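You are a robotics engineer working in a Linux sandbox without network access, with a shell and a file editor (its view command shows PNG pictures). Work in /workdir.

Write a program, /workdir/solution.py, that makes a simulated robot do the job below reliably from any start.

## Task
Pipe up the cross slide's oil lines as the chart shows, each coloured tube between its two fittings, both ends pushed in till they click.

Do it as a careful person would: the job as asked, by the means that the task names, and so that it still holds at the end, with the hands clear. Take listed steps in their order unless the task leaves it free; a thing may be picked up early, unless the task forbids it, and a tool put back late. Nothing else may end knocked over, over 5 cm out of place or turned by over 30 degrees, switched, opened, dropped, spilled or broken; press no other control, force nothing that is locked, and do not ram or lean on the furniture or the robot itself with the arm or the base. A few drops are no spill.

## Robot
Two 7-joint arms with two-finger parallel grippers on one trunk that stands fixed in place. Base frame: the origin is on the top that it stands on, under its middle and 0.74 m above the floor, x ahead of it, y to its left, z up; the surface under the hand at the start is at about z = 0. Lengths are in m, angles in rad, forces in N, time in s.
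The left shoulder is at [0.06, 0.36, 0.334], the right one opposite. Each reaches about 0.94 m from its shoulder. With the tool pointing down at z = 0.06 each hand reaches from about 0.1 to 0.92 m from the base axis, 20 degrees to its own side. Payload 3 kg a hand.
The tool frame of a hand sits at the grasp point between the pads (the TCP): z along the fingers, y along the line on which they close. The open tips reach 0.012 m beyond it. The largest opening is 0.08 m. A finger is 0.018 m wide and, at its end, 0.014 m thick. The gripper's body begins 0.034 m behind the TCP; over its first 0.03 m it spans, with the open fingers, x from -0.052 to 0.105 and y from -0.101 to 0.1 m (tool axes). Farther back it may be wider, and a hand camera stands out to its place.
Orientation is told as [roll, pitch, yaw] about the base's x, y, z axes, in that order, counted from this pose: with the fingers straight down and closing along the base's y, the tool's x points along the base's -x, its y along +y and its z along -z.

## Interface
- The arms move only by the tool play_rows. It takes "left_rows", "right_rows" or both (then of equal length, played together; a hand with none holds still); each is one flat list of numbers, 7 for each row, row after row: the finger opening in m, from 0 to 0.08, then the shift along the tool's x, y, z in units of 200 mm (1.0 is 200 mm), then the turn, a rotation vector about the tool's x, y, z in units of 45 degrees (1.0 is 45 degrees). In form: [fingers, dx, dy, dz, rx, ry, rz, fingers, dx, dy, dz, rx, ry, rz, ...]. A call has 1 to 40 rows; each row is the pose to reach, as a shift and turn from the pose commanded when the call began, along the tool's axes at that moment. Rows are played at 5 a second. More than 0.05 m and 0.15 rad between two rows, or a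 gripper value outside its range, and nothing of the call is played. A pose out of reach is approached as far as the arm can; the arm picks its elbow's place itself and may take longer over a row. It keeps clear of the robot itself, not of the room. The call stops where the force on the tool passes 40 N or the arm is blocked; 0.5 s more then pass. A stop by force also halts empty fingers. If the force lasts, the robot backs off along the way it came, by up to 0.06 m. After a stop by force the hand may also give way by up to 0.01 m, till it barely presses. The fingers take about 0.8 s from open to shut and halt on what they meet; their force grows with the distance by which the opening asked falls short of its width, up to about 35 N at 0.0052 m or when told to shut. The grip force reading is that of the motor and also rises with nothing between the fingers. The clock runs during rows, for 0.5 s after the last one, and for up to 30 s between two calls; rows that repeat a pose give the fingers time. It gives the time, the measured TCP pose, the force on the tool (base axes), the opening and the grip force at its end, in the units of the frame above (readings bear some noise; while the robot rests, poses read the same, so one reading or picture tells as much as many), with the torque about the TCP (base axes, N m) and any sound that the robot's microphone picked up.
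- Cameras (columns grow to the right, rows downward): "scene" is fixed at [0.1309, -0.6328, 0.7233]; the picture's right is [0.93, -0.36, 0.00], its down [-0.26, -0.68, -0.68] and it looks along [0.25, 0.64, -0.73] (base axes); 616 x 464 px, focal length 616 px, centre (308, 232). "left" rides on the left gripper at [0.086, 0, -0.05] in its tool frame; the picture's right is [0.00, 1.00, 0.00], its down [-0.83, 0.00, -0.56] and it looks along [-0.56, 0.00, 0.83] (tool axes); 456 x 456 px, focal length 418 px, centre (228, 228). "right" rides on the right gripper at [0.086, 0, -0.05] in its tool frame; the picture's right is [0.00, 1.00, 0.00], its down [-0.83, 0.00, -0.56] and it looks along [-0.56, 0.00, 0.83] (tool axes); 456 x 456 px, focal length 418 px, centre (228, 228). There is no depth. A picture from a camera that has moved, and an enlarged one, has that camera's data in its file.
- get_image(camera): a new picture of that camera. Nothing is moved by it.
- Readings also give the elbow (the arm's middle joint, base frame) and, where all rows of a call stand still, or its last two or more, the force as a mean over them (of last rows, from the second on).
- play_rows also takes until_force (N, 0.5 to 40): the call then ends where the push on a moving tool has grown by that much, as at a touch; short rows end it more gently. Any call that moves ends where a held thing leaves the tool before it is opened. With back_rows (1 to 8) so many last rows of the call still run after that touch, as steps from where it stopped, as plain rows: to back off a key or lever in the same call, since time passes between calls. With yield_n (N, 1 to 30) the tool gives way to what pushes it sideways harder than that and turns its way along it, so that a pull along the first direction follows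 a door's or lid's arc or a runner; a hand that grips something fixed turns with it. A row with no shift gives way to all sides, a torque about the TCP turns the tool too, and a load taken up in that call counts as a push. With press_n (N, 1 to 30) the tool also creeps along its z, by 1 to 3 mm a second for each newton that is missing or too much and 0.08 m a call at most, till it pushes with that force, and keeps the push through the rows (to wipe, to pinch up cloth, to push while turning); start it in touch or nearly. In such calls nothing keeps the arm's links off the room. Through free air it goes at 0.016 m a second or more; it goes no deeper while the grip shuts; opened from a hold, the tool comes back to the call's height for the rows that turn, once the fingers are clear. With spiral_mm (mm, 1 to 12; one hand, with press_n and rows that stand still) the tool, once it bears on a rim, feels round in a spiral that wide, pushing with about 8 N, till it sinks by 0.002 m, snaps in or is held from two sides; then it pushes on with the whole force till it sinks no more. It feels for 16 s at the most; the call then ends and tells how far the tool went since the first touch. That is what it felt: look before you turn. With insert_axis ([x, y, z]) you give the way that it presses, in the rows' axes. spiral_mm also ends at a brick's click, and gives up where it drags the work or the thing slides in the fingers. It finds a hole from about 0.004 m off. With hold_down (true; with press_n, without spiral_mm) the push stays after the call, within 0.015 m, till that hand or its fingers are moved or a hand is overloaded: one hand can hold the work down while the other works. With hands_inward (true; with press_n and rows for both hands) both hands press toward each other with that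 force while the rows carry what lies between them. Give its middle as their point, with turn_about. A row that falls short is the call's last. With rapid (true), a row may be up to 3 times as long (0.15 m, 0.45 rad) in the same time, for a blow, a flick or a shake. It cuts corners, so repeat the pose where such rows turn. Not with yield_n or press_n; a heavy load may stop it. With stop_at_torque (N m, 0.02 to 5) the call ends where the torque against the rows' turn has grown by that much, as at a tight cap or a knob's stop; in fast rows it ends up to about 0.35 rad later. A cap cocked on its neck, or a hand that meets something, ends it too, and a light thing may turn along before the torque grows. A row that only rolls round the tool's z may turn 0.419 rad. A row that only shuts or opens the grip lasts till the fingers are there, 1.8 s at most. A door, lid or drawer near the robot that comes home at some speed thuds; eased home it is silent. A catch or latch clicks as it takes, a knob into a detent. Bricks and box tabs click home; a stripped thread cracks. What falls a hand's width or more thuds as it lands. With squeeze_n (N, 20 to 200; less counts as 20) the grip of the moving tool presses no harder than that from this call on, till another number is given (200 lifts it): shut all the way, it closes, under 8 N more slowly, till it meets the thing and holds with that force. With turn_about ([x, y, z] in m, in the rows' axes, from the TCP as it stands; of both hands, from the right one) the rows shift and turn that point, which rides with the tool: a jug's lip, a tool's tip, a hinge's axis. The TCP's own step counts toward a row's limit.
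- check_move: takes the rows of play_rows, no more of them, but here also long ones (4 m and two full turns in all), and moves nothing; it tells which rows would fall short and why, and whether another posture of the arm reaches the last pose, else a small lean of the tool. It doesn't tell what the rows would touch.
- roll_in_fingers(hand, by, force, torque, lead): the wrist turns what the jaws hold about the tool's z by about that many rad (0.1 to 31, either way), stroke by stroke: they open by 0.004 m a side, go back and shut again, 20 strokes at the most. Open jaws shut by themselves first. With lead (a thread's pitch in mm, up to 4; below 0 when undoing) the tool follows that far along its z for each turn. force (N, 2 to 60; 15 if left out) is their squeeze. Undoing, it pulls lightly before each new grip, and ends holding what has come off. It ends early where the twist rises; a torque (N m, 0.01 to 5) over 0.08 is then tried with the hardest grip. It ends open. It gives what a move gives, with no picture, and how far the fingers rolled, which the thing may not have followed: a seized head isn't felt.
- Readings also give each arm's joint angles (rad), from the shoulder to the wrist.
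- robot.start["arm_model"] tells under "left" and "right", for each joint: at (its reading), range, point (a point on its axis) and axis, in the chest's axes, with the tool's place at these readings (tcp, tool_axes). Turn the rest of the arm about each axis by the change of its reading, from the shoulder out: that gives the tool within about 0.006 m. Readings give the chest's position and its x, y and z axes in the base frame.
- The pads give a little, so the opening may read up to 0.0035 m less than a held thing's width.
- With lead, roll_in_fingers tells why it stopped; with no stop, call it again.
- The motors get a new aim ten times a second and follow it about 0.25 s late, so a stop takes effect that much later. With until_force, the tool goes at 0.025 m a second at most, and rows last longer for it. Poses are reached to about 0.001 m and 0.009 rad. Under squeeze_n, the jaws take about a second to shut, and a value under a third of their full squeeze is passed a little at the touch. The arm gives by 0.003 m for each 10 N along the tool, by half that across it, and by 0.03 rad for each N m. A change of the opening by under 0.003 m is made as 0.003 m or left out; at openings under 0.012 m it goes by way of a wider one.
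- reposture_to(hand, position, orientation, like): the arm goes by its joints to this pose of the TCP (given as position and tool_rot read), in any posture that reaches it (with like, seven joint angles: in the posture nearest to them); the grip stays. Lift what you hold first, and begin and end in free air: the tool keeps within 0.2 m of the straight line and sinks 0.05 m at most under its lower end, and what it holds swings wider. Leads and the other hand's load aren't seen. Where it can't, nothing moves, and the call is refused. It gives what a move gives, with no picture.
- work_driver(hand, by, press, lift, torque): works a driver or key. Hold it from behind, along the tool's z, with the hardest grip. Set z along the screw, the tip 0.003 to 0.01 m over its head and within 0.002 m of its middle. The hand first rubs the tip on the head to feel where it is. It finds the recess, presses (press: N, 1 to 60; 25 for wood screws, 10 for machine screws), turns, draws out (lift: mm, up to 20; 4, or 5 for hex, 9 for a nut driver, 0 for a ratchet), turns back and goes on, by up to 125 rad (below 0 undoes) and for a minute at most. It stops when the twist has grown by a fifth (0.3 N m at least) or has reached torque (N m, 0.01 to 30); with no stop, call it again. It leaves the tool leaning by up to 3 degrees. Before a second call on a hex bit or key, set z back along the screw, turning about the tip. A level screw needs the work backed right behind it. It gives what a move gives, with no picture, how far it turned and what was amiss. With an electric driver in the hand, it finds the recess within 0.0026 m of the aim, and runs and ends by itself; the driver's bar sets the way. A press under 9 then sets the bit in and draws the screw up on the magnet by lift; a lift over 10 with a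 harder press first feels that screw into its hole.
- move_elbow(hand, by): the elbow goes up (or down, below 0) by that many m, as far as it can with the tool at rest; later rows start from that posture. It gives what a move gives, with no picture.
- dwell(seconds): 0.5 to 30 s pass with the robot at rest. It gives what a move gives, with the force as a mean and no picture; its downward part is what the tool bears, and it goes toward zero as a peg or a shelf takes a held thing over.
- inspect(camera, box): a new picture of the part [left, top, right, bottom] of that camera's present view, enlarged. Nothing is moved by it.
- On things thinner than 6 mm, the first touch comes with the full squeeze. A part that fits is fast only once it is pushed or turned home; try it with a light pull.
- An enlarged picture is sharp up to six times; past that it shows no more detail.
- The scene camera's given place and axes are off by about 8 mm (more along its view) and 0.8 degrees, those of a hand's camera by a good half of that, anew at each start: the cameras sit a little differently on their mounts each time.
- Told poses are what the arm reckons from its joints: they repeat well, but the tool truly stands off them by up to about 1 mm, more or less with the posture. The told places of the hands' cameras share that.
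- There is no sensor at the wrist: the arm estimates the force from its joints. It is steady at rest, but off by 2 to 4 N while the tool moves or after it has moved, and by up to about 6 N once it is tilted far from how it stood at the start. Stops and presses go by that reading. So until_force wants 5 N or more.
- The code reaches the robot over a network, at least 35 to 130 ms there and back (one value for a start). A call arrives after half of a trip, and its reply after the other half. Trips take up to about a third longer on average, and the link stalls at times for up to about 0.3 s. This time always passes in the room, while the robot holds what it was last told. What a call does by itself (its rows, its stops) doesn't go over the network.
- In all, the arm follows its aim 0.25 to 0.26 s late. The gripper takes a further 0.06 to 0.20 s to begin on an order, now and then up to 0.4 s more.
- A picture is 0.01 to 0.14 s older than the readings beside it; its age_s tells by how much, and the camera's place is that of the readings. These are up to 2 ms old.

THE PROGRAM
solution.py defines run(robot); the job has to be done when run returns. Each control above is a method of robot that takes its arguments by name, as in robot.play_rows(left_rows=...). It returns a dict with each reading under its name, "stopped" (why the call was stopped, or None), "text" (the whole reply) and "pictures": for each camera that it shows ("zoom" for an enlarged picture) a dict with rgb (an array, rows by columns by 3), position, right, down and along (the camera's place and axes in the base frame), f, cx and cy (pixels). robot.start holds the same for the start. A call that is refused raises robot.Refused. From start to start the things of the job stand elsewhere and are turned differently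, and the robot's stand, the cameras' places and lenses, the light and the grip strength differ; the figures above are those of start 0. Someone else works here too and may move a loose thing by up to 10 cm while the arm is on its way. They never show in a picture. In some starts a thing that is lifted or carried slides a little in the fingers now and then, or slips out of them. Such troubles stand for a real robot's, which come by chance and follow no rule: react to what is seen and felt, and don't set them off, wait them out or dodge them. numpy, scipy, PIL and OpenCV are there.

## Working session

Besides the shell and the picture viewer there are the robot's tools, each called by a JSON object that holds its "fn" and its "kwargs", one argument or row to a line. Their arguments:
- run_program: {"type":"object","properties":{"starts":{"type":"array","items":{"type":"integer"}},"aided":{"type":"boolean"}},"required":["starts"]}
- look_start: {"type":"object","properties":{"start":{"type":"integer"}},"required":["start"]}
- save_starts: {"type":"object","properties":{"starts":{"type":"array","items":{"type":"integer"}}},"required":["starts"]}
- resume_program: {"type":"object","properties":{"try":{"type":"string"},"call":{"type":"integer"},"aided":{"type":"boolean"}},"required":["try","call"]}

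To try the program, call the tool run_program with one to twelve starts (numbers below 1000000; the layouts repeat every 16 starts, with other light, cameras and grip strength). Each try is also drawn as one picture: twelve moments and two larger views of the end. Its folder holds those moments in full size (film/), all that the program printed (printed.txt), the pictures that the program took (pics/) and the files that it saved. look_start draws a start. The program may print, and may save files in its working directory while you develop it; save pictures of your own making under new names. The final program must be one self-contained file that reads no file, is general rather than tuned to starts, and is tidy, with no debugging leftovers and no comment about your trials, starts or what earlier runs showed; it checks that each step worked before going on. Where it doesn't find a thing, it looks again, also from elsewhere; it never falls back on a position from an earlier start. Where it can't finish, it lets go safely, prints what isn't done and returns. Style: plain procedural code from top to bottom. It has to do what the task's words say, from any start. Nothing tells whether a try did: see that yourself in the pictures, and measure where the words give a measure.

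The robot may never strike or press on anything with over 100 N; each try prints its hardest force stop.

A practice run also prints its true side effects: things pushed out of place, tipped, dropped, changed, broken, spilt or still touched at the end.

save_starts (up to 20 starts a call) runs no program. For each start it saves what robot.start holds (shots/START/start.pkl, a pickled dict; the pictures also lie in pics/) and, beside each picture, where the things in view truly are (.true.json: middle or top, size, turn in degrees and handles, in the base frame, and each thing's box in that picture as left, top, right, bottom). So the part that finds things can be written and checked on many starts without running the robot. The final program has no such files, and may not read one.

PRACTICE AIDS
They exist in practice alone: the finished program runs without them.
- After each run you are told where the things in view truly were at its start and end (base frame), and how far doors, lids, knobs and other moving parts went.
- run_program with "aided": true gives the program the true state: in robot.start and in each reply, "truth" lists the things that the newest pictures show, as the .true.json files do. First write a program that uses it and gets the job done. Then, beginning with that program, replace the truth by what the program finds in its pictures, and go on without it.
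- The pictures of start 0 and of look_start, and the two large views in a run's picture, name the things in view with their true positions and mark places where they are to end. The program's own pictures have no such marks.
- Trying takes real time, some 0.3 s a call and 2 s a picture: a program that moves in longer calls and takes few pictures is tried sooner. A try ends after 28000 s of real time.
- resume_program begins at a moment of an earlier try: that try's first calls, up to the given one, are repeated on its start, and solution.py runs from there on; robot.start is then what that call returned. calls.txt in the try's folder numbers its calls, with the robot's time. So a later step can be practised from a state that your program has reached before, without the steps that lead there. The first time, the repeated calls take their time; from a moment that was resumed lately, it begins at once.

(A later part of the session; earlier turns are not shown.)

View /workdir/dev/m.png

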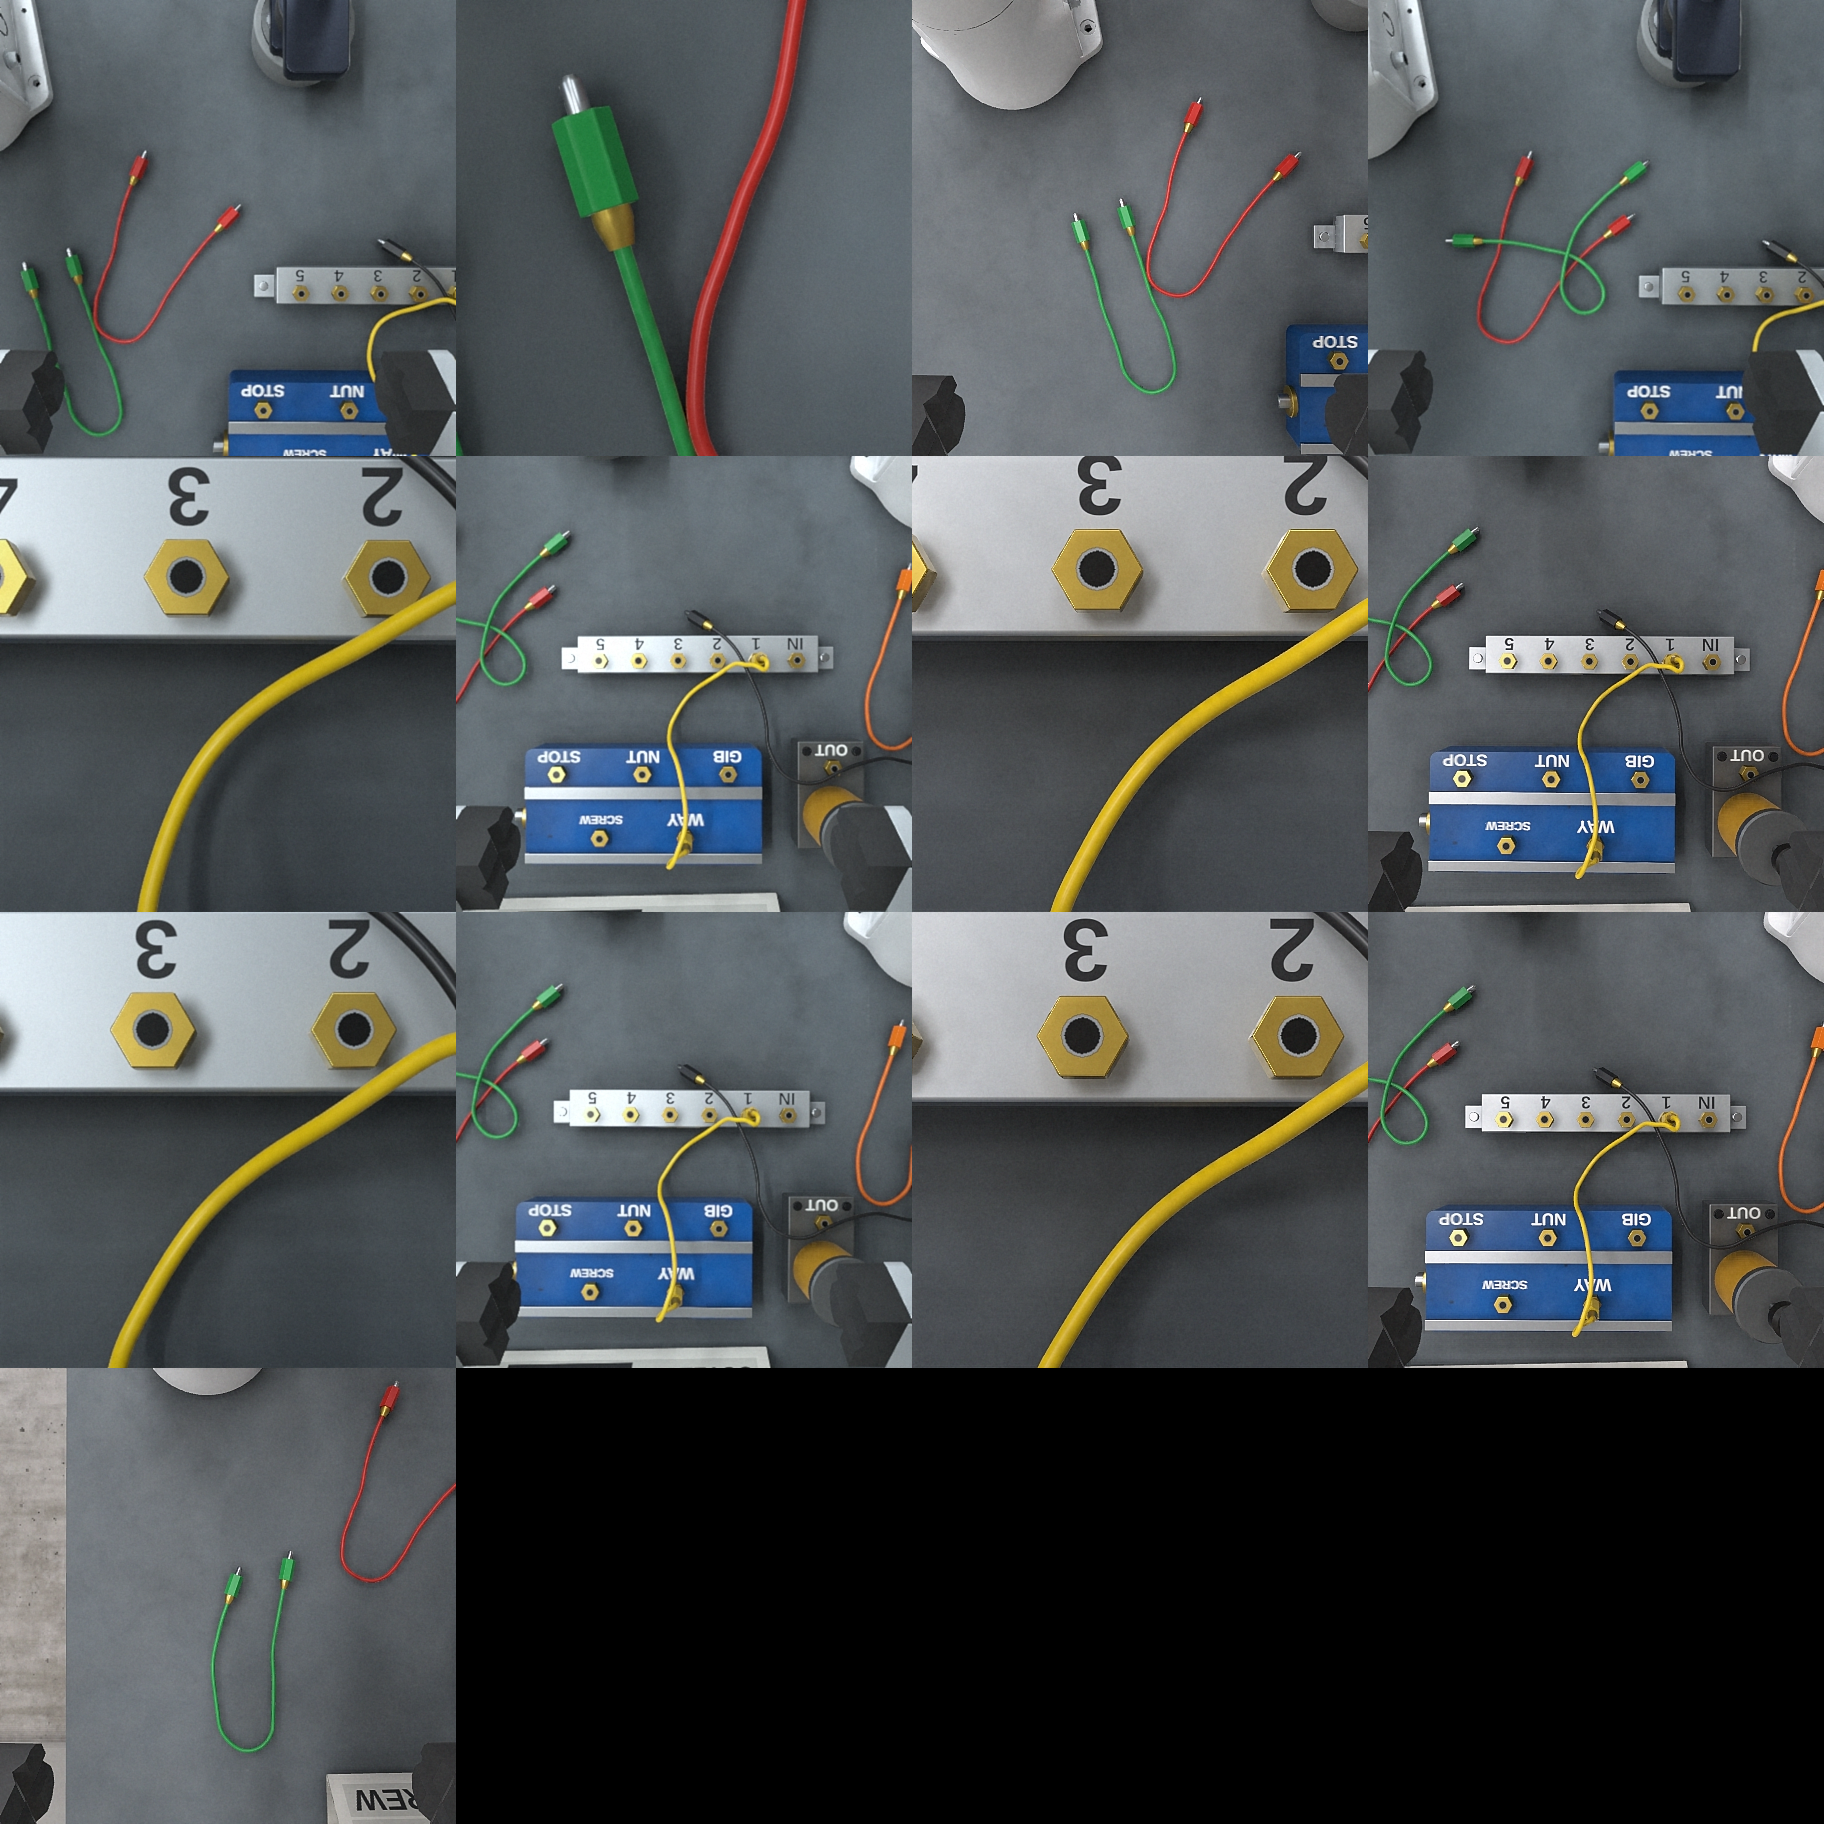

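```bash
cd /workdir/dev; awk -F'[][ ]' '$2>=250 && $2<=400' ../runs/030_start48/log.txt | grep -E "see|grasp|study|spot|=====|fingers" | cut -c1-260; grep -h "study \[(" ../runs/030_*/log.txt ../runs/028_*/log.txt | python -c "
import sys,re,collections
D=collections.defaultdict(list)
for l in sys.stdin:
    m=re.search(r\"\('(\w+)', \[[^\]]*\], -?\d+, ([\d.]+)\",l); D[m[1]].append(float(m[2]))
for k,v in D.items(): print(k,len(v),sorted(v)[:25])
"
```

```text
[254 551] left fingers 0.0 0.0029 34.7 [-1.0, -0.4, 5.9]
[255 553] spot [0.3788, 0.3845] -82 [0.043, 0.052, 0.017, 0.03, 0.25, 0.6, 0.006]
[259 564] left fingers 0.026 0.0256 0.0 [0.1, 0.2, 2.0]
[262 567] ===== yellow WAY
[264 571] see yellow plug_score []
[266 574] see yellow plug_score []
[268 576] see yellow plug_score [([0.229, 0.113], 60, 0.36, 0.53)]
[270 580] see yellow plug_score [([0.161, -0.08], 84, 0.54, 0.23), ([0.23, 0.12], 72, 0.42, 0.58)]
[270 580] grasp right [0.012, 0.0, 0.0, 0.026, 0.0] [0.1598, -0.0927, 0.0134, 1.4661, 0.0] room 0.0187 reach 0.0121
[273 588] study [('yellow', [0.1626, -0.0783], 86, 0.79, 0.33)] []
[278 600] right fingers 0.0 0.0125 35.6 [0.8, -0.7, 0.6]
[284 614] left fingers 0.0 0.011 34.5 [0.6, -2.1, 4.7]
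[285 616] right fingers 0.026 0.0264 0.1 [0.4, -1.5, -0.9]
[294 639] left fingers 0.026 0.0261 0.0 [-0.4, -1.3, 2.6]
[296 642] left fingers 0.07 0.0702 0.0 [-0.7, -1.5, -0.1]
[299 646] ===== black 5
[301 649] see black plug_score [([0.238, 0.103], 96, 0.37, 0.64), ([0.258, -0.222], -84, 0.34, 0.8), ([0.291, 0.083], 24, 0.34, 0.74), ([0.273, -0.27], -84, 0.34, 0.87)]
[301 649] grasp left [-0.002, 0.35, 0.7, 0.039, 2.065] [0.258, -0.2242, 0.0158, -0.7661, 0.35] room 0.0433 reach 0.0142
[303 652] study [] []
[303 652] ===== black 5
[306 661] see black plug_score []
[306 661] see black tube_score [([0.156, -0.169], 144, 0.77, 0.15), ([0.271, -0.276], 0, 0.73, 0.12), ([0.218, -0.087], 132, 0.68, 0.28), ([0.31, -0.267], 12, 0.61, 0.04)]
[306 661] grasp left [0.0, 0.0, 0.0, 0.02, 1.4] [0.31, -0.2673, 0.0119, 0.2094, 0.0] room 0.0609 reach 0.0166
[313 679] left fingers 0.0 0.0024 34.9 [0.7, -0.5, 3.5]
[314 681] spot [0.1746, -0.0939] -52 [0.046, 0.04, 0.051, 0.03, 0.22, 0.0, 0.0]
[318 690] left fingers 0.026 0.0262 0.0 [-0.3, -1.2, 3.3]
[321 693] ===== black 5
[323 696] see black plug_score [([0.239, 0.103], 108, 0.38, 0.65), ([0.289, 0.086], 36, 0.35, 0.75)]
[323 696] grasp left [-0.036, 0.0, -0.35, 0.023, 2.845] [0.3181, 0.107, 0.0119, 0.2783, 0.0] room 0.0025 reach 0.0811
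[325 700] study [('black', [0.2899, 0.0819], 8, 0.33, 0.71)] []
[330 710] left fingers 0.0 0.0 25.1 [0.2, -2.9, 6.7]
[331 711] left fingers 0.026 0.0258 0.0 [0.7, -0.3, 6.9]
[333 714] ===== black 5
[335 717] see black plug_score [([0.223, 0.099], 60, 0.42, 0.47), ([0.291, 0.089], 0, 0.38, 0.83)]
[335 717] grasp right [-0.036, 0.0, 0.0, 0.017, 2.6] [0.3266, 0.0891, 0.0119, 0.0, 0.0] room 0.0084 reach 0.083
[339 729] study [('black', [0.2906, 0.0906], 0, 0.41, 0.84)] []
[344 737] right fingers 0.0 0.0 27.4 [0.4, -1.2, 1.9]
[345 739] right fingers 0.026 0.0258 0.1 [0.4, 0.5, 3.4]
[347 742] ===== black 5
[349 744] see black plug_score [([0.223, 0.099], 60, 0.4, 0.57), ([0.289, 0.093], 12, 0.4, 0.92), ([0.237, 0.098], 108, 0.38, 0.8)]
[349 744] grasp left [-0.036, 0.0, 0.0, 0.017, 2.6] [0.3246, 0.1001, 0.0119, 0.2094, 0.0] room 0.0059 reach 0.0879
[352 754] study [('black', [0.2909, 0.0901], 2, 0.35, 0.71)] []
[357 763] left fingers 0.0 0.0 27.5 [0.8, -2.0, 3.8]
[358 765] left fingers 0.026 0.0258 0.0 [0.7, 0.5, 3.9]
[360 768] ===== black 5
[362 770] see black plug_score [([0.223, 0.099], 60, 0.43, 0.45), ([0.289, 0.092], 12, 0.38, 0.82)]
[362 770] grasp right [-0.036, 0.0, -0.35, 0.023, 2.845] [0.3244, 0.0993, 0.0119, -0.1406, 0.0] room 0.0059 reach 0.0675
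[365 780] study [('black', [0.2906, 0.0918], 4, 0.41, 0.82)] []
[370 790] right fingers 0.0 0.0 27.0 [0.0, -2.1, 0.7]
[371 791] right fingers 0.026 0.0258 0.1 [0.0, -1.2, 2.4]
[373 794] ===== black 5
[375 797] see black plug_score [([0.289, 0.094], 12, 0.4, 0.95), ([0.224, 0.099], 60, 0.37, 0.55), ([0.238, 0.098], 132, 0.36, 0.81)]
[375 797] see black tube_score [([0.15, -0.047], 132, 1.0, 0.12), ([0.151, -0.049], 120, 1.0, 0.11), ([0.153, -0.051], 120, 1.0, 0.11), ([0.153, -0.049], 120, 1.0, 0.13)]
[375 797] grasp left [0.0, 0.0, 0.35, 0.026, 1.645] [0.1538, -0.0532, 0.0119, -3.8388, 0.0] room 0.0022 reach 0.0708
[383 823] left fingers 0.0 0.0125 35.2 [-1.6, -1.5, 4.9]
[384 825] spot [0.344, -0.3351] 158 [0.022, 0.028, 0.063, 0.03, 0.34, 0.6, 0.0]
[388 834] left fingers 0.026 0.0266 0.1 [-0.7, -1.8, 2.7]
[391 838] ===== black 5
[395 848] see black plug_score []
[395 848] see black tube_score [([0.343, -0.327], 156, 0.73, 0.13), ([0.158, -0.169], 144, 0.72, 0.63), ([0.178, -0.179], 156, 0.64, 0.46), ([0.332, -0.272], 156, 0.64, 0.17)]
[395 848] grasp left [0.0, 0.0, 0.0, 0.02, 1.4] [0.3434, -0.3267, 0.0119, -3.5605, 0.0] room 0.0691 reach 0.0354
yellow 80 [0.56, 0.56, 0.58, 0.65, 0.65, 0.65, 0.66, 0.66, 0.66, 0.67, 0.68, 0.69, 0.69, 0.69, 0.7, 0.7, 0.7, 0.7, 0.7, 0.71, 0.71, 0.71, 0.71, 0.72, 0.73]
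black 62 [0.33, 0.35, 0.35, 0.36, 0.36, 0.41, 0.41, 0.41, 0.42, 0.42, 0.46, 0.47, 0.53, 0.57, 0.59, 0.59, 0.61, 0.65, 0.67, 0.67, 0.68, 0.69, 0.69, 0.7, 0.7]
orange 79 [0.47, 0.56, 0.58, 0.58, 0.62, 0.63, 0.66, 0.67, 0.67, 0.67, 0.7, 0.7, 0.71, 0.71, 0.72, 0.72, 0.72, 0.72, 0.73, 0.73, 0.73, 0.74, 0.74, 0.74, 0.75]
red 98 [0.56, 0.57, 0.58, 0.58, 0.59, 0.59, 0.61, 0.63, 0.64, 0.64, 0.66, 0.66, 0.67, 0.67, 0.67, 0.68, 0.68, 0.68, 0.68, 0.68, 0.68, 0.69, 0.69, 0.7, 0.7]
green 67 [0.54, 0.58, 0.58, 0.59, 0.66, 0.66, 0.66, 0.67, 0.69, 0.71, 0.71, 0.71, 0.73, 0.73, 0.73, 0.73, 0.74, 0.74, 0.74, 0.74, 0.74, 0.74, 0.74, 0.74, 0.75]
white 56 [0.54, 0.6, 0.6, 0.6, 0.62, 0.63, 0.63, 0.63, 0.63, 0.64, 0.64, 0.64, 0.64, 0.64, 0.65, 0.65, 0.66, 0.66, 0.67, 0.67, 0.68, 0.69, 0.69, 0.7, 0.71]
```

```bash
cd /workdir/dev; python att.py ../runs/030_start{53,58,59,62,60,52,55,57,49,51} | cut -c1-220
```

```text
## /030_start53
[157 343] red OUT l:tube(0.00,0.0)@0.218,0.020,y0.4 w002 spot[.340,-.232]
[175 385] red OUT r:GIVE(0.00,0.0)@0.281,-0.171,y-0.6 high11
[223 490] red IN w011 POP spot[.366,-.057] SNAP
[256 561] red IN w011 POP spot[.206,.067] nosnap SNAP
[294 655] red IN r:GIVE(0.00,0.0)@0.223,0.043,y1.0 w012 w011 SNAP POP check
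[387 803] green 2 r:shift(0.70,0.0)@0.221,-0.306,y0.6 w012 spot[.420,-.397]
[404 837] green 2 r:GIVE(0.00,0.0)@0.414,-0.411,y1.9 w011 w012 spot[.362,-.175] nosnap SNAP
[476 1015] orange 4 l:shift(0.35,0.0)@0.297,0.435,y-0.6 w012 spot[.459,.363]
## /030_start58
[289 596] white 3 l:shift(0.70,0.0)@0.244,0.415,y0.2 w012 spot[.443,.504]
[309 635] white 3 l:GIVE(0.00,0.0)@0.433,0.515,y-1.9 w012 w011 spot[.361,-.216] nosnap SNAP
## /030_start59
[34 56] yellow 1 l:shift(0.70,0.0)@0.202,0.222,y-0.6 w012 spot[.181,.044]
[213 448] orange STOP l:GIVE(0.00,0.0)@0.455,-0.255,y-3.8 w011 w012 nosnap nosnap nosnap spot[.325,-.229]
[293 636] red OUT r:GIVE(0.00,0.0)@0.414,-0.233,y0.0 w012 w011 spot[.536,.409] nosnap nosnap nosnap spot[.590,.469]
[376 824] red IN w013 POP spot[.366,-.057] SNAP
[409 894] red IN l:shift(0.00,0.3)@0.385,-0.012,y-3.2 high5
[422 924] red IN l:shift(0.00,3.1)@0.369,-0.028,y-0.2 high4 w012 spot[.192,.099] high7
[472 1034] white 3 l:shift(0.70,0.0)@0.249,0.416,y-0.4 w012 spot[.458,.477]
## /030_start62
[32 54] black 5 l:GIVE(0.00,0.0)@0.250,-0.038,y0.4 w012 THUD w011 spot[.396,-.188] SNAP
[164 357] yellow 1 r:GIVE(0.25,0.0)@0.268,0.376,y-0.2 high5 w0
[178 387] yellow 1 l:GIVE(0.25,0.0)@0.282,0.403,y0.0 high11 short[0,0,-16,-2,2,2]
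[190 410] yellow 1 l:shift(0.35,0.0)@0.282,0.376,y-0.2 high11
[201 426] yellow 1 l:neck(0.35,0.0)@0.315,0.369,y-0.2 w002 spot[.444,.449]
[284 599] red OUT r:GIVE(0.00,0.0)@0.339,-0.169,y0.6 w012 w017 spot[.243,-.104]
[310 667] red OUT r:GIVE(0.00,0.0)@0.234,-0.096,y0.2 w012 w017 spot[.338,-.170]
[370 801] red IN l:GIVE(0.00,0.0)@0.368,0.446,y-2.7 w011 w012 nosnap nosnap nosnap spot[.338,.439]
[416 911] red IN l:shift(0.00,0.3)@0.377,0.465,y-2.8 w011 spot[.524,.481]
[531 1152] green 2 l:shift(0.70,0.0)@0.202,-0.303,y0.0 w012 spot[.420,-.303]
## /030_start60
[132 274] black SCREW l:GIVE(0.00,0.0)@0.452,-0.226,y-4.2 w011 w012 nosnap SNAP
[300 641] white 3 l:shift(0.70,0.0)@0.210,0.554,y-0.6 w012 spot[.428,.555]
[385 817] green 2 r:shift(0.70,0.0)@0.215,-0.314,y0.4 w012 spot[.413,-.225]
[439 932] green GIB r:GIVE(0.00,0.0)@0.225,-0.051,y0.8 w012 w011 nosnap SNAP check
## /030_start52
[34 54] black 5 l:GIVE(0.00,0.0)@0.257,-0.173,y0.4 high5
[107 217] yellow 1 r:shift(0.35,0.0)@0.195,0.206,y-0.2 w012 spot[.174,.027]
[159 325] yellow WAY l:GIVE(0.00,0.0)@0.414,0.336,y-1.9 w011 w012 nosnap nosnap SNAP
[267 569] red OUT r:shift(0.70,0.0)@0.230,-0.336,y0.6 w012 spot[.381,-.432]
[348 736] orange 4 l:neck(0.70,0.0)@0.223,0.308,y0.2 w002 spot[.407,.300]
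[402 850] orange STOP l:GIVE(0.25,0.0)@0.409,-0.342,y-4.2 w004
## /030_start55
[38 67] orange 4 l:shift(0.70,0.0)@0.210,0.294,y0.4 w012 spot[.360,.388]
[254 552] yellow 1 l:shift(0.00,-0.7)@0.432,0.342,y-0.5 w012 spot[.599,.482]
## /030_start57
[34 54] orange 4 l:shift(0.70,0.0)@0.217,0.292,y0.2 w012 spot[.379,.364]
[52 103] orange 4 l:GIVE(0.00,0.0)@0.355,0.406,y-2.1 high11
[64 126] orange 4 l:shift(0.70,0.0)@0.192,0.268,y-0.4 w012 spot[.171,.089]
[82 163] orange 4 l:shift(0.35,-0.3)@0.310,0.154,y-2.9 w011 spot[.186,-.061]
[166 345] black 5 l:GIVE(0.00,0.0)@0.297,-0.211,y-0.2 w012 w011 spot[.346,-.287] nosnap nosnap SNAP
[276 587] yellow WAY r:GIVE(0.00,0.0)@0.390,-0.175,y1.5 w011 w0 spot[.365,.308]
[302 643] yellow WAY l:GIVE(0.25,0.0)@0.401,0.314,y-3.4 UNREACH
[345 743] red OUT l:shift(0.70,0.0)@0.222,-0.258,y0.0 w012 spot[.176,-.083]
[364 784] red OUT l:shift(0.00,0.0)@0.158,-0.097,y-1.0 w012 spot[.325,-.236]
[418 904] red IN short[-70,-244,-96,-346,-962,-7] short[67,-205,-95,-346,-959,-5] short[67,-5,-95,-346,-960,-7] short[67,195,-95,-337,-960,-7] short[-1,2,65,4,-13,-7] short[0,0,-18,1,-8,4] short[0,0,-76,1,-8,4] short[0,0
[432 917] red IN short[-72,-244,-89,-345,-979,-8] short[67,-204,-89,-345,-979,-8] short[67,-4,-90,-346,-973,-11] short[66,195,-91,-346,-971,-11] short[17,-2,69,-557,-25,-13] short[0,0,-18,0,0,0] short[0,0,-76,-1,-1,-7] s
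[446 930] red IN short[-74,-239,-87,-307,-986,-26] short[65,-201,-86,-307,-986,-26] short[64,0,-87,-308,-980,-28] short[65,198,-87,-307,-978,-28] w011 POP spot[.351,.434] nosnap SNAP
[482 998] red IN l:GIVE(0.00,0.0)@0.380,0.453,y-1.9 high9
[493 1016] red IN r:neck(0.35,0.0)@0.364,0.406,y4.4 nostudy
[498 1029] red IN l:neck(0.00,0.0)@0.357,0.388,y-1.9 w002 spot[.383,.365]
[644 1331] green GIB r:GIVE(0.00,0.0)@0.389,-0.204,y1.7 w011 w009 spot[.346,.308]
## /030_start49
[171 374] red OUT l:shift(0.70,0.0)@0.231,-0.233,y-0.6 w012 spot[.441,-.292]
[229 503] red IN r:GIVE(0.25,0.0)@0.319,-0.114,y0.8 high4 w012 w013 nosnap nosnap nosnap spot[.401,.434]
[275 618] red IN THUD l:shift(0.00,3.1)@0.421,0.377,y-0.8 w011 spot[.536,.410]
[450 977] white 3 l:shift(0.70,0.0)@0.192,0.428,y0.4 w012 spot[.354,.500]
## /030_start51
[96 199] red OUT r:GIVE(0.00,0.0)@0.335,-0.180,y-0.4 high11
[171 352] yellow 1 l:shift(0.70,0.0)@0.216,0.266,y-0.0 w012 spot[.323,.491]
[316 648] green 2 r:shift(0.70,0.0)@0.261,-0.378,y0.0 w012 spot[.476,-.408]
```

```bash
cd /workdir/dev; python att.py ../runs/028_* | cut -c1-200; cat ld.py; cat att.py
```

```text
## /028_start32
[34 54] yellow 1 r:shift(0.35,0.0)@0.229,0.250,y-0.2 w012 spot[.183,.075]
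[185 408] orange 4 r:shift(0.70,0.0)@0.187,0.320,y-0.2 short[10,-35,116,-3,4,-3] short[-79,6,-70,206,600,-2]
[192 425] orange 4 l:shift(0.70,0.0)@0.200,0.368,y-0.2 UNREACH-body
[199 438] orange 4 l:shift(0.70,0.0)@0.188,0.320,y-0.2 UNREACH-body
[205 446] orange 4 r:shift(0.70,0.0)@0.198,0.369,y-0.2 short[5,-46,117,1,0,-2] short[-90,-18,-69,212,598,-3]
[211 459] orange 4 l:shift(0.70,0.3)@0.199,0.368,y0.1 UNREACH-body
[218 472] orange 4 r:shift(0.70,0.3)@0.186,0.320,y0.1 short[8,-42,121,2,-5,0] short[-83,-3,-70,-140,593,2]
[224 485] orange 4 l:neck(0.70,0.7)@0.221,0.314,y0.5 w002 spot[.386,.410]
[313 679] red OUT l:GIVE(0.00,0.0)@0.152,-0.123,y-0.4 w012 w017 spot[.187,-.052] high9
[373 815] red IN w011 POP spot[.156,.116] SNAP
[404 878] red IN r:shift(0.00,0.3)@0.179,0.096,y1.6 w011 spot[.175,.086]
[421 910] red IN r:shift(0.00,-0.3)@0.174,0.092,y0.7 w011 spot[.175,.086]
[438 939] red IN l:shift(0.00,-0.3)@0.174,0.091,y0.5 w011 spot[.474,.431]
[521 1117] green GIB r:GIVE(0.00,0.0)@0.353,-0.162,y1.5 w011 w0 spot[.215,-.094]
## /028_start33
[167 375] red OUT l:shift(0.70,0.0)@0.231,-0.233,y-0.6 w012 spot[.407,-.257]
[224 506] red IN r:GIVE(0.00,0.0)@0.286,-0.112,y1.3 w012 w012 nosnap SNAP
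[386 848] white 3 l:shift(0.70,0.0)@0.192,0.429,y0.4 w012 spot[.354,.501]
[441 967] white NUT l:GIVE(0.00,0.0)@0.411,-0.212,y-4.0 w012 w011 nosnap SNAP check
## /028_start34
[34 56] yellow 1 l:shift(0.70,0.0)@0.203,0.309,y0.2 w012 spot[.177,.089]
[214 456] red IN r:shift(0.35,0.0)@0.214,0.184,y0.2 w011 spot[.224,.138]
[231 487] red IN r:shift(0.35,0.0)@0.213,0.154,y0.4 w012 spot[.224,.138]
[248 518] red IN l:GIVE(0.25,0.0)@0.214,0.139,y0.4 w012 w012 nosnap SNAP
[285 606] white 3 l:shift(0.70,0.3)@0.214,0.497,y-0.3 w012 spot[.440,.599]
## /028_start35
[96 208] red OUT l:GIVE(0.00,0.0)@0.324,-0.183,y-0.4 high10
[107 225] red OUT l:shift(0.35,0.0)@0.322,-0.163,y-0.2 high10
[118 243] red OUT r:neck(0.00,0.0)@0.356,-0.171,y-0.2 high12
[130 265] red OUT r:neck(0.00,0.0)@0.362,-0.203,y-0.2 w002 spot[.494,-.381]
[181 371] red IN l:GIVE(0.25,0.0)@0.323,0.427,y-1.0 w012 w007 spot[.192,.099]
[235 486] yellow 1 l:shift(0.70,0.0)@0.215,0.266,y0.0 w012 spot[.322,.491]
[383 802] green 2 r:shift(0.70,0.0)@0.261,-0.430,y0.0 w012 spot[.476,-.399]
## /028_start36
[34 57] black 5 l:GIVE(0.00,0.0)@0.256,-0.172,y0.4 high5 w0
[109 236] yellow 1 r:shift(0.35,0.0)@0.194,0.209,y-0.2 w012 spot[.173,.030]
[128 279] yellow 1 r:GIVE(0.25,0.0)@0.165,0.026,y1.3 w011 w012 spot[.379,.286] nosnap nosnap nosnap spot[.308,.248]
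[309 694] red OUT r:shift(0.70,0.0)@0.230,-0.335,y0.4 w012 spot[.381,-.431]
[390 868] orange 4 r:shift(0.70,0.0)@0.191,0.303,y0.2 UNREACH-body
[398 888] orange 4 l:shift(0.70,-0.3)@0.190,0.302,y-0.1 UNREACH-body
[406 904] orange 4 l:neck(0.70,0.0)@0.213,0.359,y0.2 w002 spot[.397,.351]
## /028_start38
[67 145] red IN w011 POP spot[.247,.011] SNAP
[163 351] yellow WAY l:GIVE(0.00,0.0)@0.422,0.406,y-2.1 high11
[174 371] yellow WAY r:neck(0.35,0.0)@0.398,0.363,y4.2 nostudy
[179 384] yellow WAY l:neck(0.00,0.0)@0.388,0.347,y-2.1 high4 w0
[192 412] yellow WAY r:neck(0.70,0.0)@0.403,0.359,y4.4 nostudy
[198 428] yellow WAY w011 POP spot[.396,.347] SNAP
[228 490] yellow WAY l:GIVE(0.00,0.0)@0.411,0.388,y-1.9 high11
[239 510] yellow WAY r:neck(0.35,0.0)@0.396,0.341,y4.4 w002 spot[.208,-.080]
[423 907] green 2 r:shift(0.70,0.0)@0.249,-0.367,y0.2 w012 spot[.464,-.397]
[476 1015] green GIB l:shift(0.00,0.3)@0.441,0.288,y-2.2 w012 spot[.265,-.143]
[493 1051] green GIB r:GIVE(0.25,0.0)@0.251,-0.157,y1.3 w012 w011 nosnap SNAP
[564 1206] white NUT r:GIVE(0.00,0.0)@0.377,-0.241,y1.0 w012 w011 nosnap SNAP check
## /028_start39
[100 221] orange 4 l:shift(0.70,0.0)@0.209,0.294,y0.4 w012 spot[.359,.388]
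[187 412] yellow 1 l:shift(0.00,-0.7)@0.430,0.341,y-0.5 w012 spot[.596,.481]
[301 645] red IN w010
[320 687] red IN w011 POP spot[.246,.060] SNAP
## /028_start40
[191 415] red IN l:neck(0.00,-0.7)@0.369,-0.064,y0.6 w003 spot[.536,.409]
[238 516] orange 4 r:shift(0.70,0.0)@0.184,0.324,y0.0 short[2,-34,114,6,1,-3] short[-96,2,-70,-66,595,-6]
[246 537] orange 4 l:shift(0.70,0.0)@0.185,0.324,y0.0 UNREACH-body
[253 550] orange 4 l:neck(0.70,0.0)@0.216,0.374,y0.0 w002 spot[.391,.313]
## /028_start41
[34 54] orange 4 r:shift(0.35,-0.3)@0.225,0.242,y-0.1 w012 spot[.361,.357]
[156 345] black SCREW l:shift(0.35,0.3)@0.431,-0.282,y-3.8 w012 spot[.307,-.266]
[245 545] yellow WAY r:GIVE(0.00,0.0)@0.374,-0.182,y1.3 w012 w011 nosnap nosnap nosnap spot[.337,.319]
[291 662] yellow WAY THUD r:GIVE(0.00,0.0)@0.400,0.306,y2.3 w012 w011 SNAP
[322 731] red OUT l:shift(0.70,0.0)@0.219,-0.308,y-0.0 w012 spot[.164,-.094]
[374 841] red IN w011 POP spot[.316,-.057] SNAP
[406 908] red IN w012 POP spot[.316,-.057] SNAP
[437 972] red IN r:GIVE(0.00,0.0)@0.247,-0.111,y1.5 w011 w0 spot[.170,.11]
[592 1294] green GIB r:GIVE(0.00,0.0)@0.330,-0.228,y1.7 w011 w012 SNAP check w011 check
## /028_start44
[96 211] yellow 1 l:shift(0.70,0.0)@0.279,0.363,y0.4 w012 spot[.416,.569]
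[176 383] orange 4 l:GIVE(0.25,0.0)@0.283,0.449,y-0.2 high9
[283 602] red IN l:shift(0.35,0.0)@0.210,0.183,y-0.2 w012 spot[.523,.483]
[301 641] red IN l:shift(0.35,0.0)@0.488,0.435,y-2.5 w012 spot[.434,.505]
[348 750] white 3 l:shift(0.70,0.0)@0.209,0.555,y-0.6 w012 spot[.427,.556]
[433 942] green 2 r:shift(0.70,0.0)@0.213,-0.314,y0.4 w012 spot[.431,-.314]
[488 1062] green GIB r:GIVE(0.00,0.0)@0.250,-0.050,y0.8 w012 w011 SNAP check w011 check w012 check w012 check w011 check w011 check
## /028_start45
[94 209] yellow 1 r:shift(0.70,0.0)@0.191,0.288,y0.2 w012 spot[.166,.069]
[178 397] orange 4 l:shift(0.70,0.0)@0.209,0.415,y-0.2 w012 spot[.380,.365]
[296 653] red IN w011 POP spot[.316,-.058] SNAP
[328 722] red IN l:shift(0.35,0.0)@0.275,0.247,y-1.3 w011 spot[.473,.382]
[350 765] red IN l:shift(0.35,-0.3)@0.449,0.344,y-2.7 w012 spot[.382,.364]
## /028_start47
[96 206] orange 4 l:shift(0.70,0.0)@0.255,0.382,y-0.4 w012 spot[.284,.559]
[273 574] red IN r:shift(0.35,0.0)@0.220,0.157,y0.4 w012 spot[.225,.137]
[290 605] red IN l:GIVE(0.25,0.0)@0.212,0.141,y0.4 w012 w011 nosnap nosnap nosnap spot[.338,.440]
[367 795] green 2 r:GIVE(0.25,0.0)@0.262,-0.203,y1.0 high11
[378 814] green 2 r:GIVE(0.25,0.0)@0.242,-0.193,y1.0 high11
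[389 833] green 2 l:neck(0.00,3.1)@0.285,-0.163,y-2.1 w002 spot[.420,-.289]
[476 1026] white 3 l:GIVE(0.00,0.0)@0.389,0.595,y-0.4 w012 w011 spot[.328,-.119] nosnap nosnap nosnap spot[.215,-.078]
import pickle,glob,sys,numpy as np,cv2
sys.path.insert(0,'/workdir/dev')
def load(d):
    out=[]
    with open(d+'/data.pkl','rb') as f:
        while True:
            try: out.append(pickle.load(f))
            except EOFError: return out
def fl(p): return dict(p,rgb=p['rgb'].astype(np.float32))
def save(im,f='/workdir/dev/m.png'): cv2.imwrite(f,np.clip(im,0,255).astype(np.uint8)[...,::-1])
def tile(ims,cols):
    h=max(i.shape[0] for i in ims);w=max(i.shape[1] for i in ims)
    W=np.zeros((h*((len(ims)+cols-1)//cols),w*min(cols,len(ims)),3),np.uint8)
    for k,i in enumerate(ims): W[h*(k//cols):h*(k//cols)+i.shape[0],w*(k%cols):w*(k%cols)+i.shape[1]]=np.clip(i,0,255)
    return W
import sys,re,glob
def short(l): return re.sub(r'(\.[0-9]{3})[0-9]+',r'\1',l.strip()).replace(', ',',').replace('0.','.')
for d in sys.argv[1:]:
    L=open(d+'/log.txt').read().split('\n'); A=[]
    for l in L:
        if '=====' in l: A.append([l])
        elif A: A[-1].append(l)
    print('##',d[-12:])
    for a in A:
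        t=' '.join(a)
        ev=[]
        for l in a[1:]:
            if '] grasp ' in l:
                m=re.search(r'grasp (\w+) (\[[^\]]*\]) (\[[^\]]*\])',l); g=eval(m[2]);p=eval(m[3])
                ev.append(f"{m[1][0]}:{'GIVE' if g[0]>0 else 'tube' if g[0]==0 else 'shift' if g[0]>-0.02 else 'neck'}({g[1]:.2f},{g[2]:.1f})@{p[0]:.3f},{p[1]:.3f},y{p[3]:.1f}")
            elif '] study []' in l: ev.append('nostudy')
            elif 'UNREACH' in l: ev.append('UNREACH'+('-body' if 'body' in l else ''))
            elif ' fingers 0.0 ' in l: ev.append('w'+l.split()[5][2:5])
            elif ' PRESS ' in l: ev.append('SNAP' if 'snap' in l else 'nosnap')
            elif '] spot ' in l: ev.append('spot'+short(re.search(r'spot (\[[^\]]*\])',l)[1]))
            elif ' CHECK ' in l: ev.append('check')
            elif ' miss ' in l:
                e=eval(re.search(r' miss (\[[^\]]*\])',l)[1]); p=eval(re.search(r' to (\[[^\]]*\])',l)[1])
                if 'passed its' in l: ev.append('LIMIT40')
                elif 'blocked' in l: ev.append('BLOCKED')
                elif 'as much as' in l:
                    if p[2]<0.03 and e[2]>3: ev.append(f'high{e[2]}')
                elif max(map(abs,e[:3]))>10 or max(map(abs,e[3:]))>100: ev.append('short'+str(e).replace(' ',''))
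            if 'heard: pop' in l: ev.append('POP')
            if 'heard: thud' in l: ev.append('THUD')
        s=' '.join(ev)
        if re.fullmatch(r'\w:GIVE\S* w01\d w01\d (spot\S* )?SNAP( check)?',s): continue
        print(a[0].replace('===== ',''),s)
```

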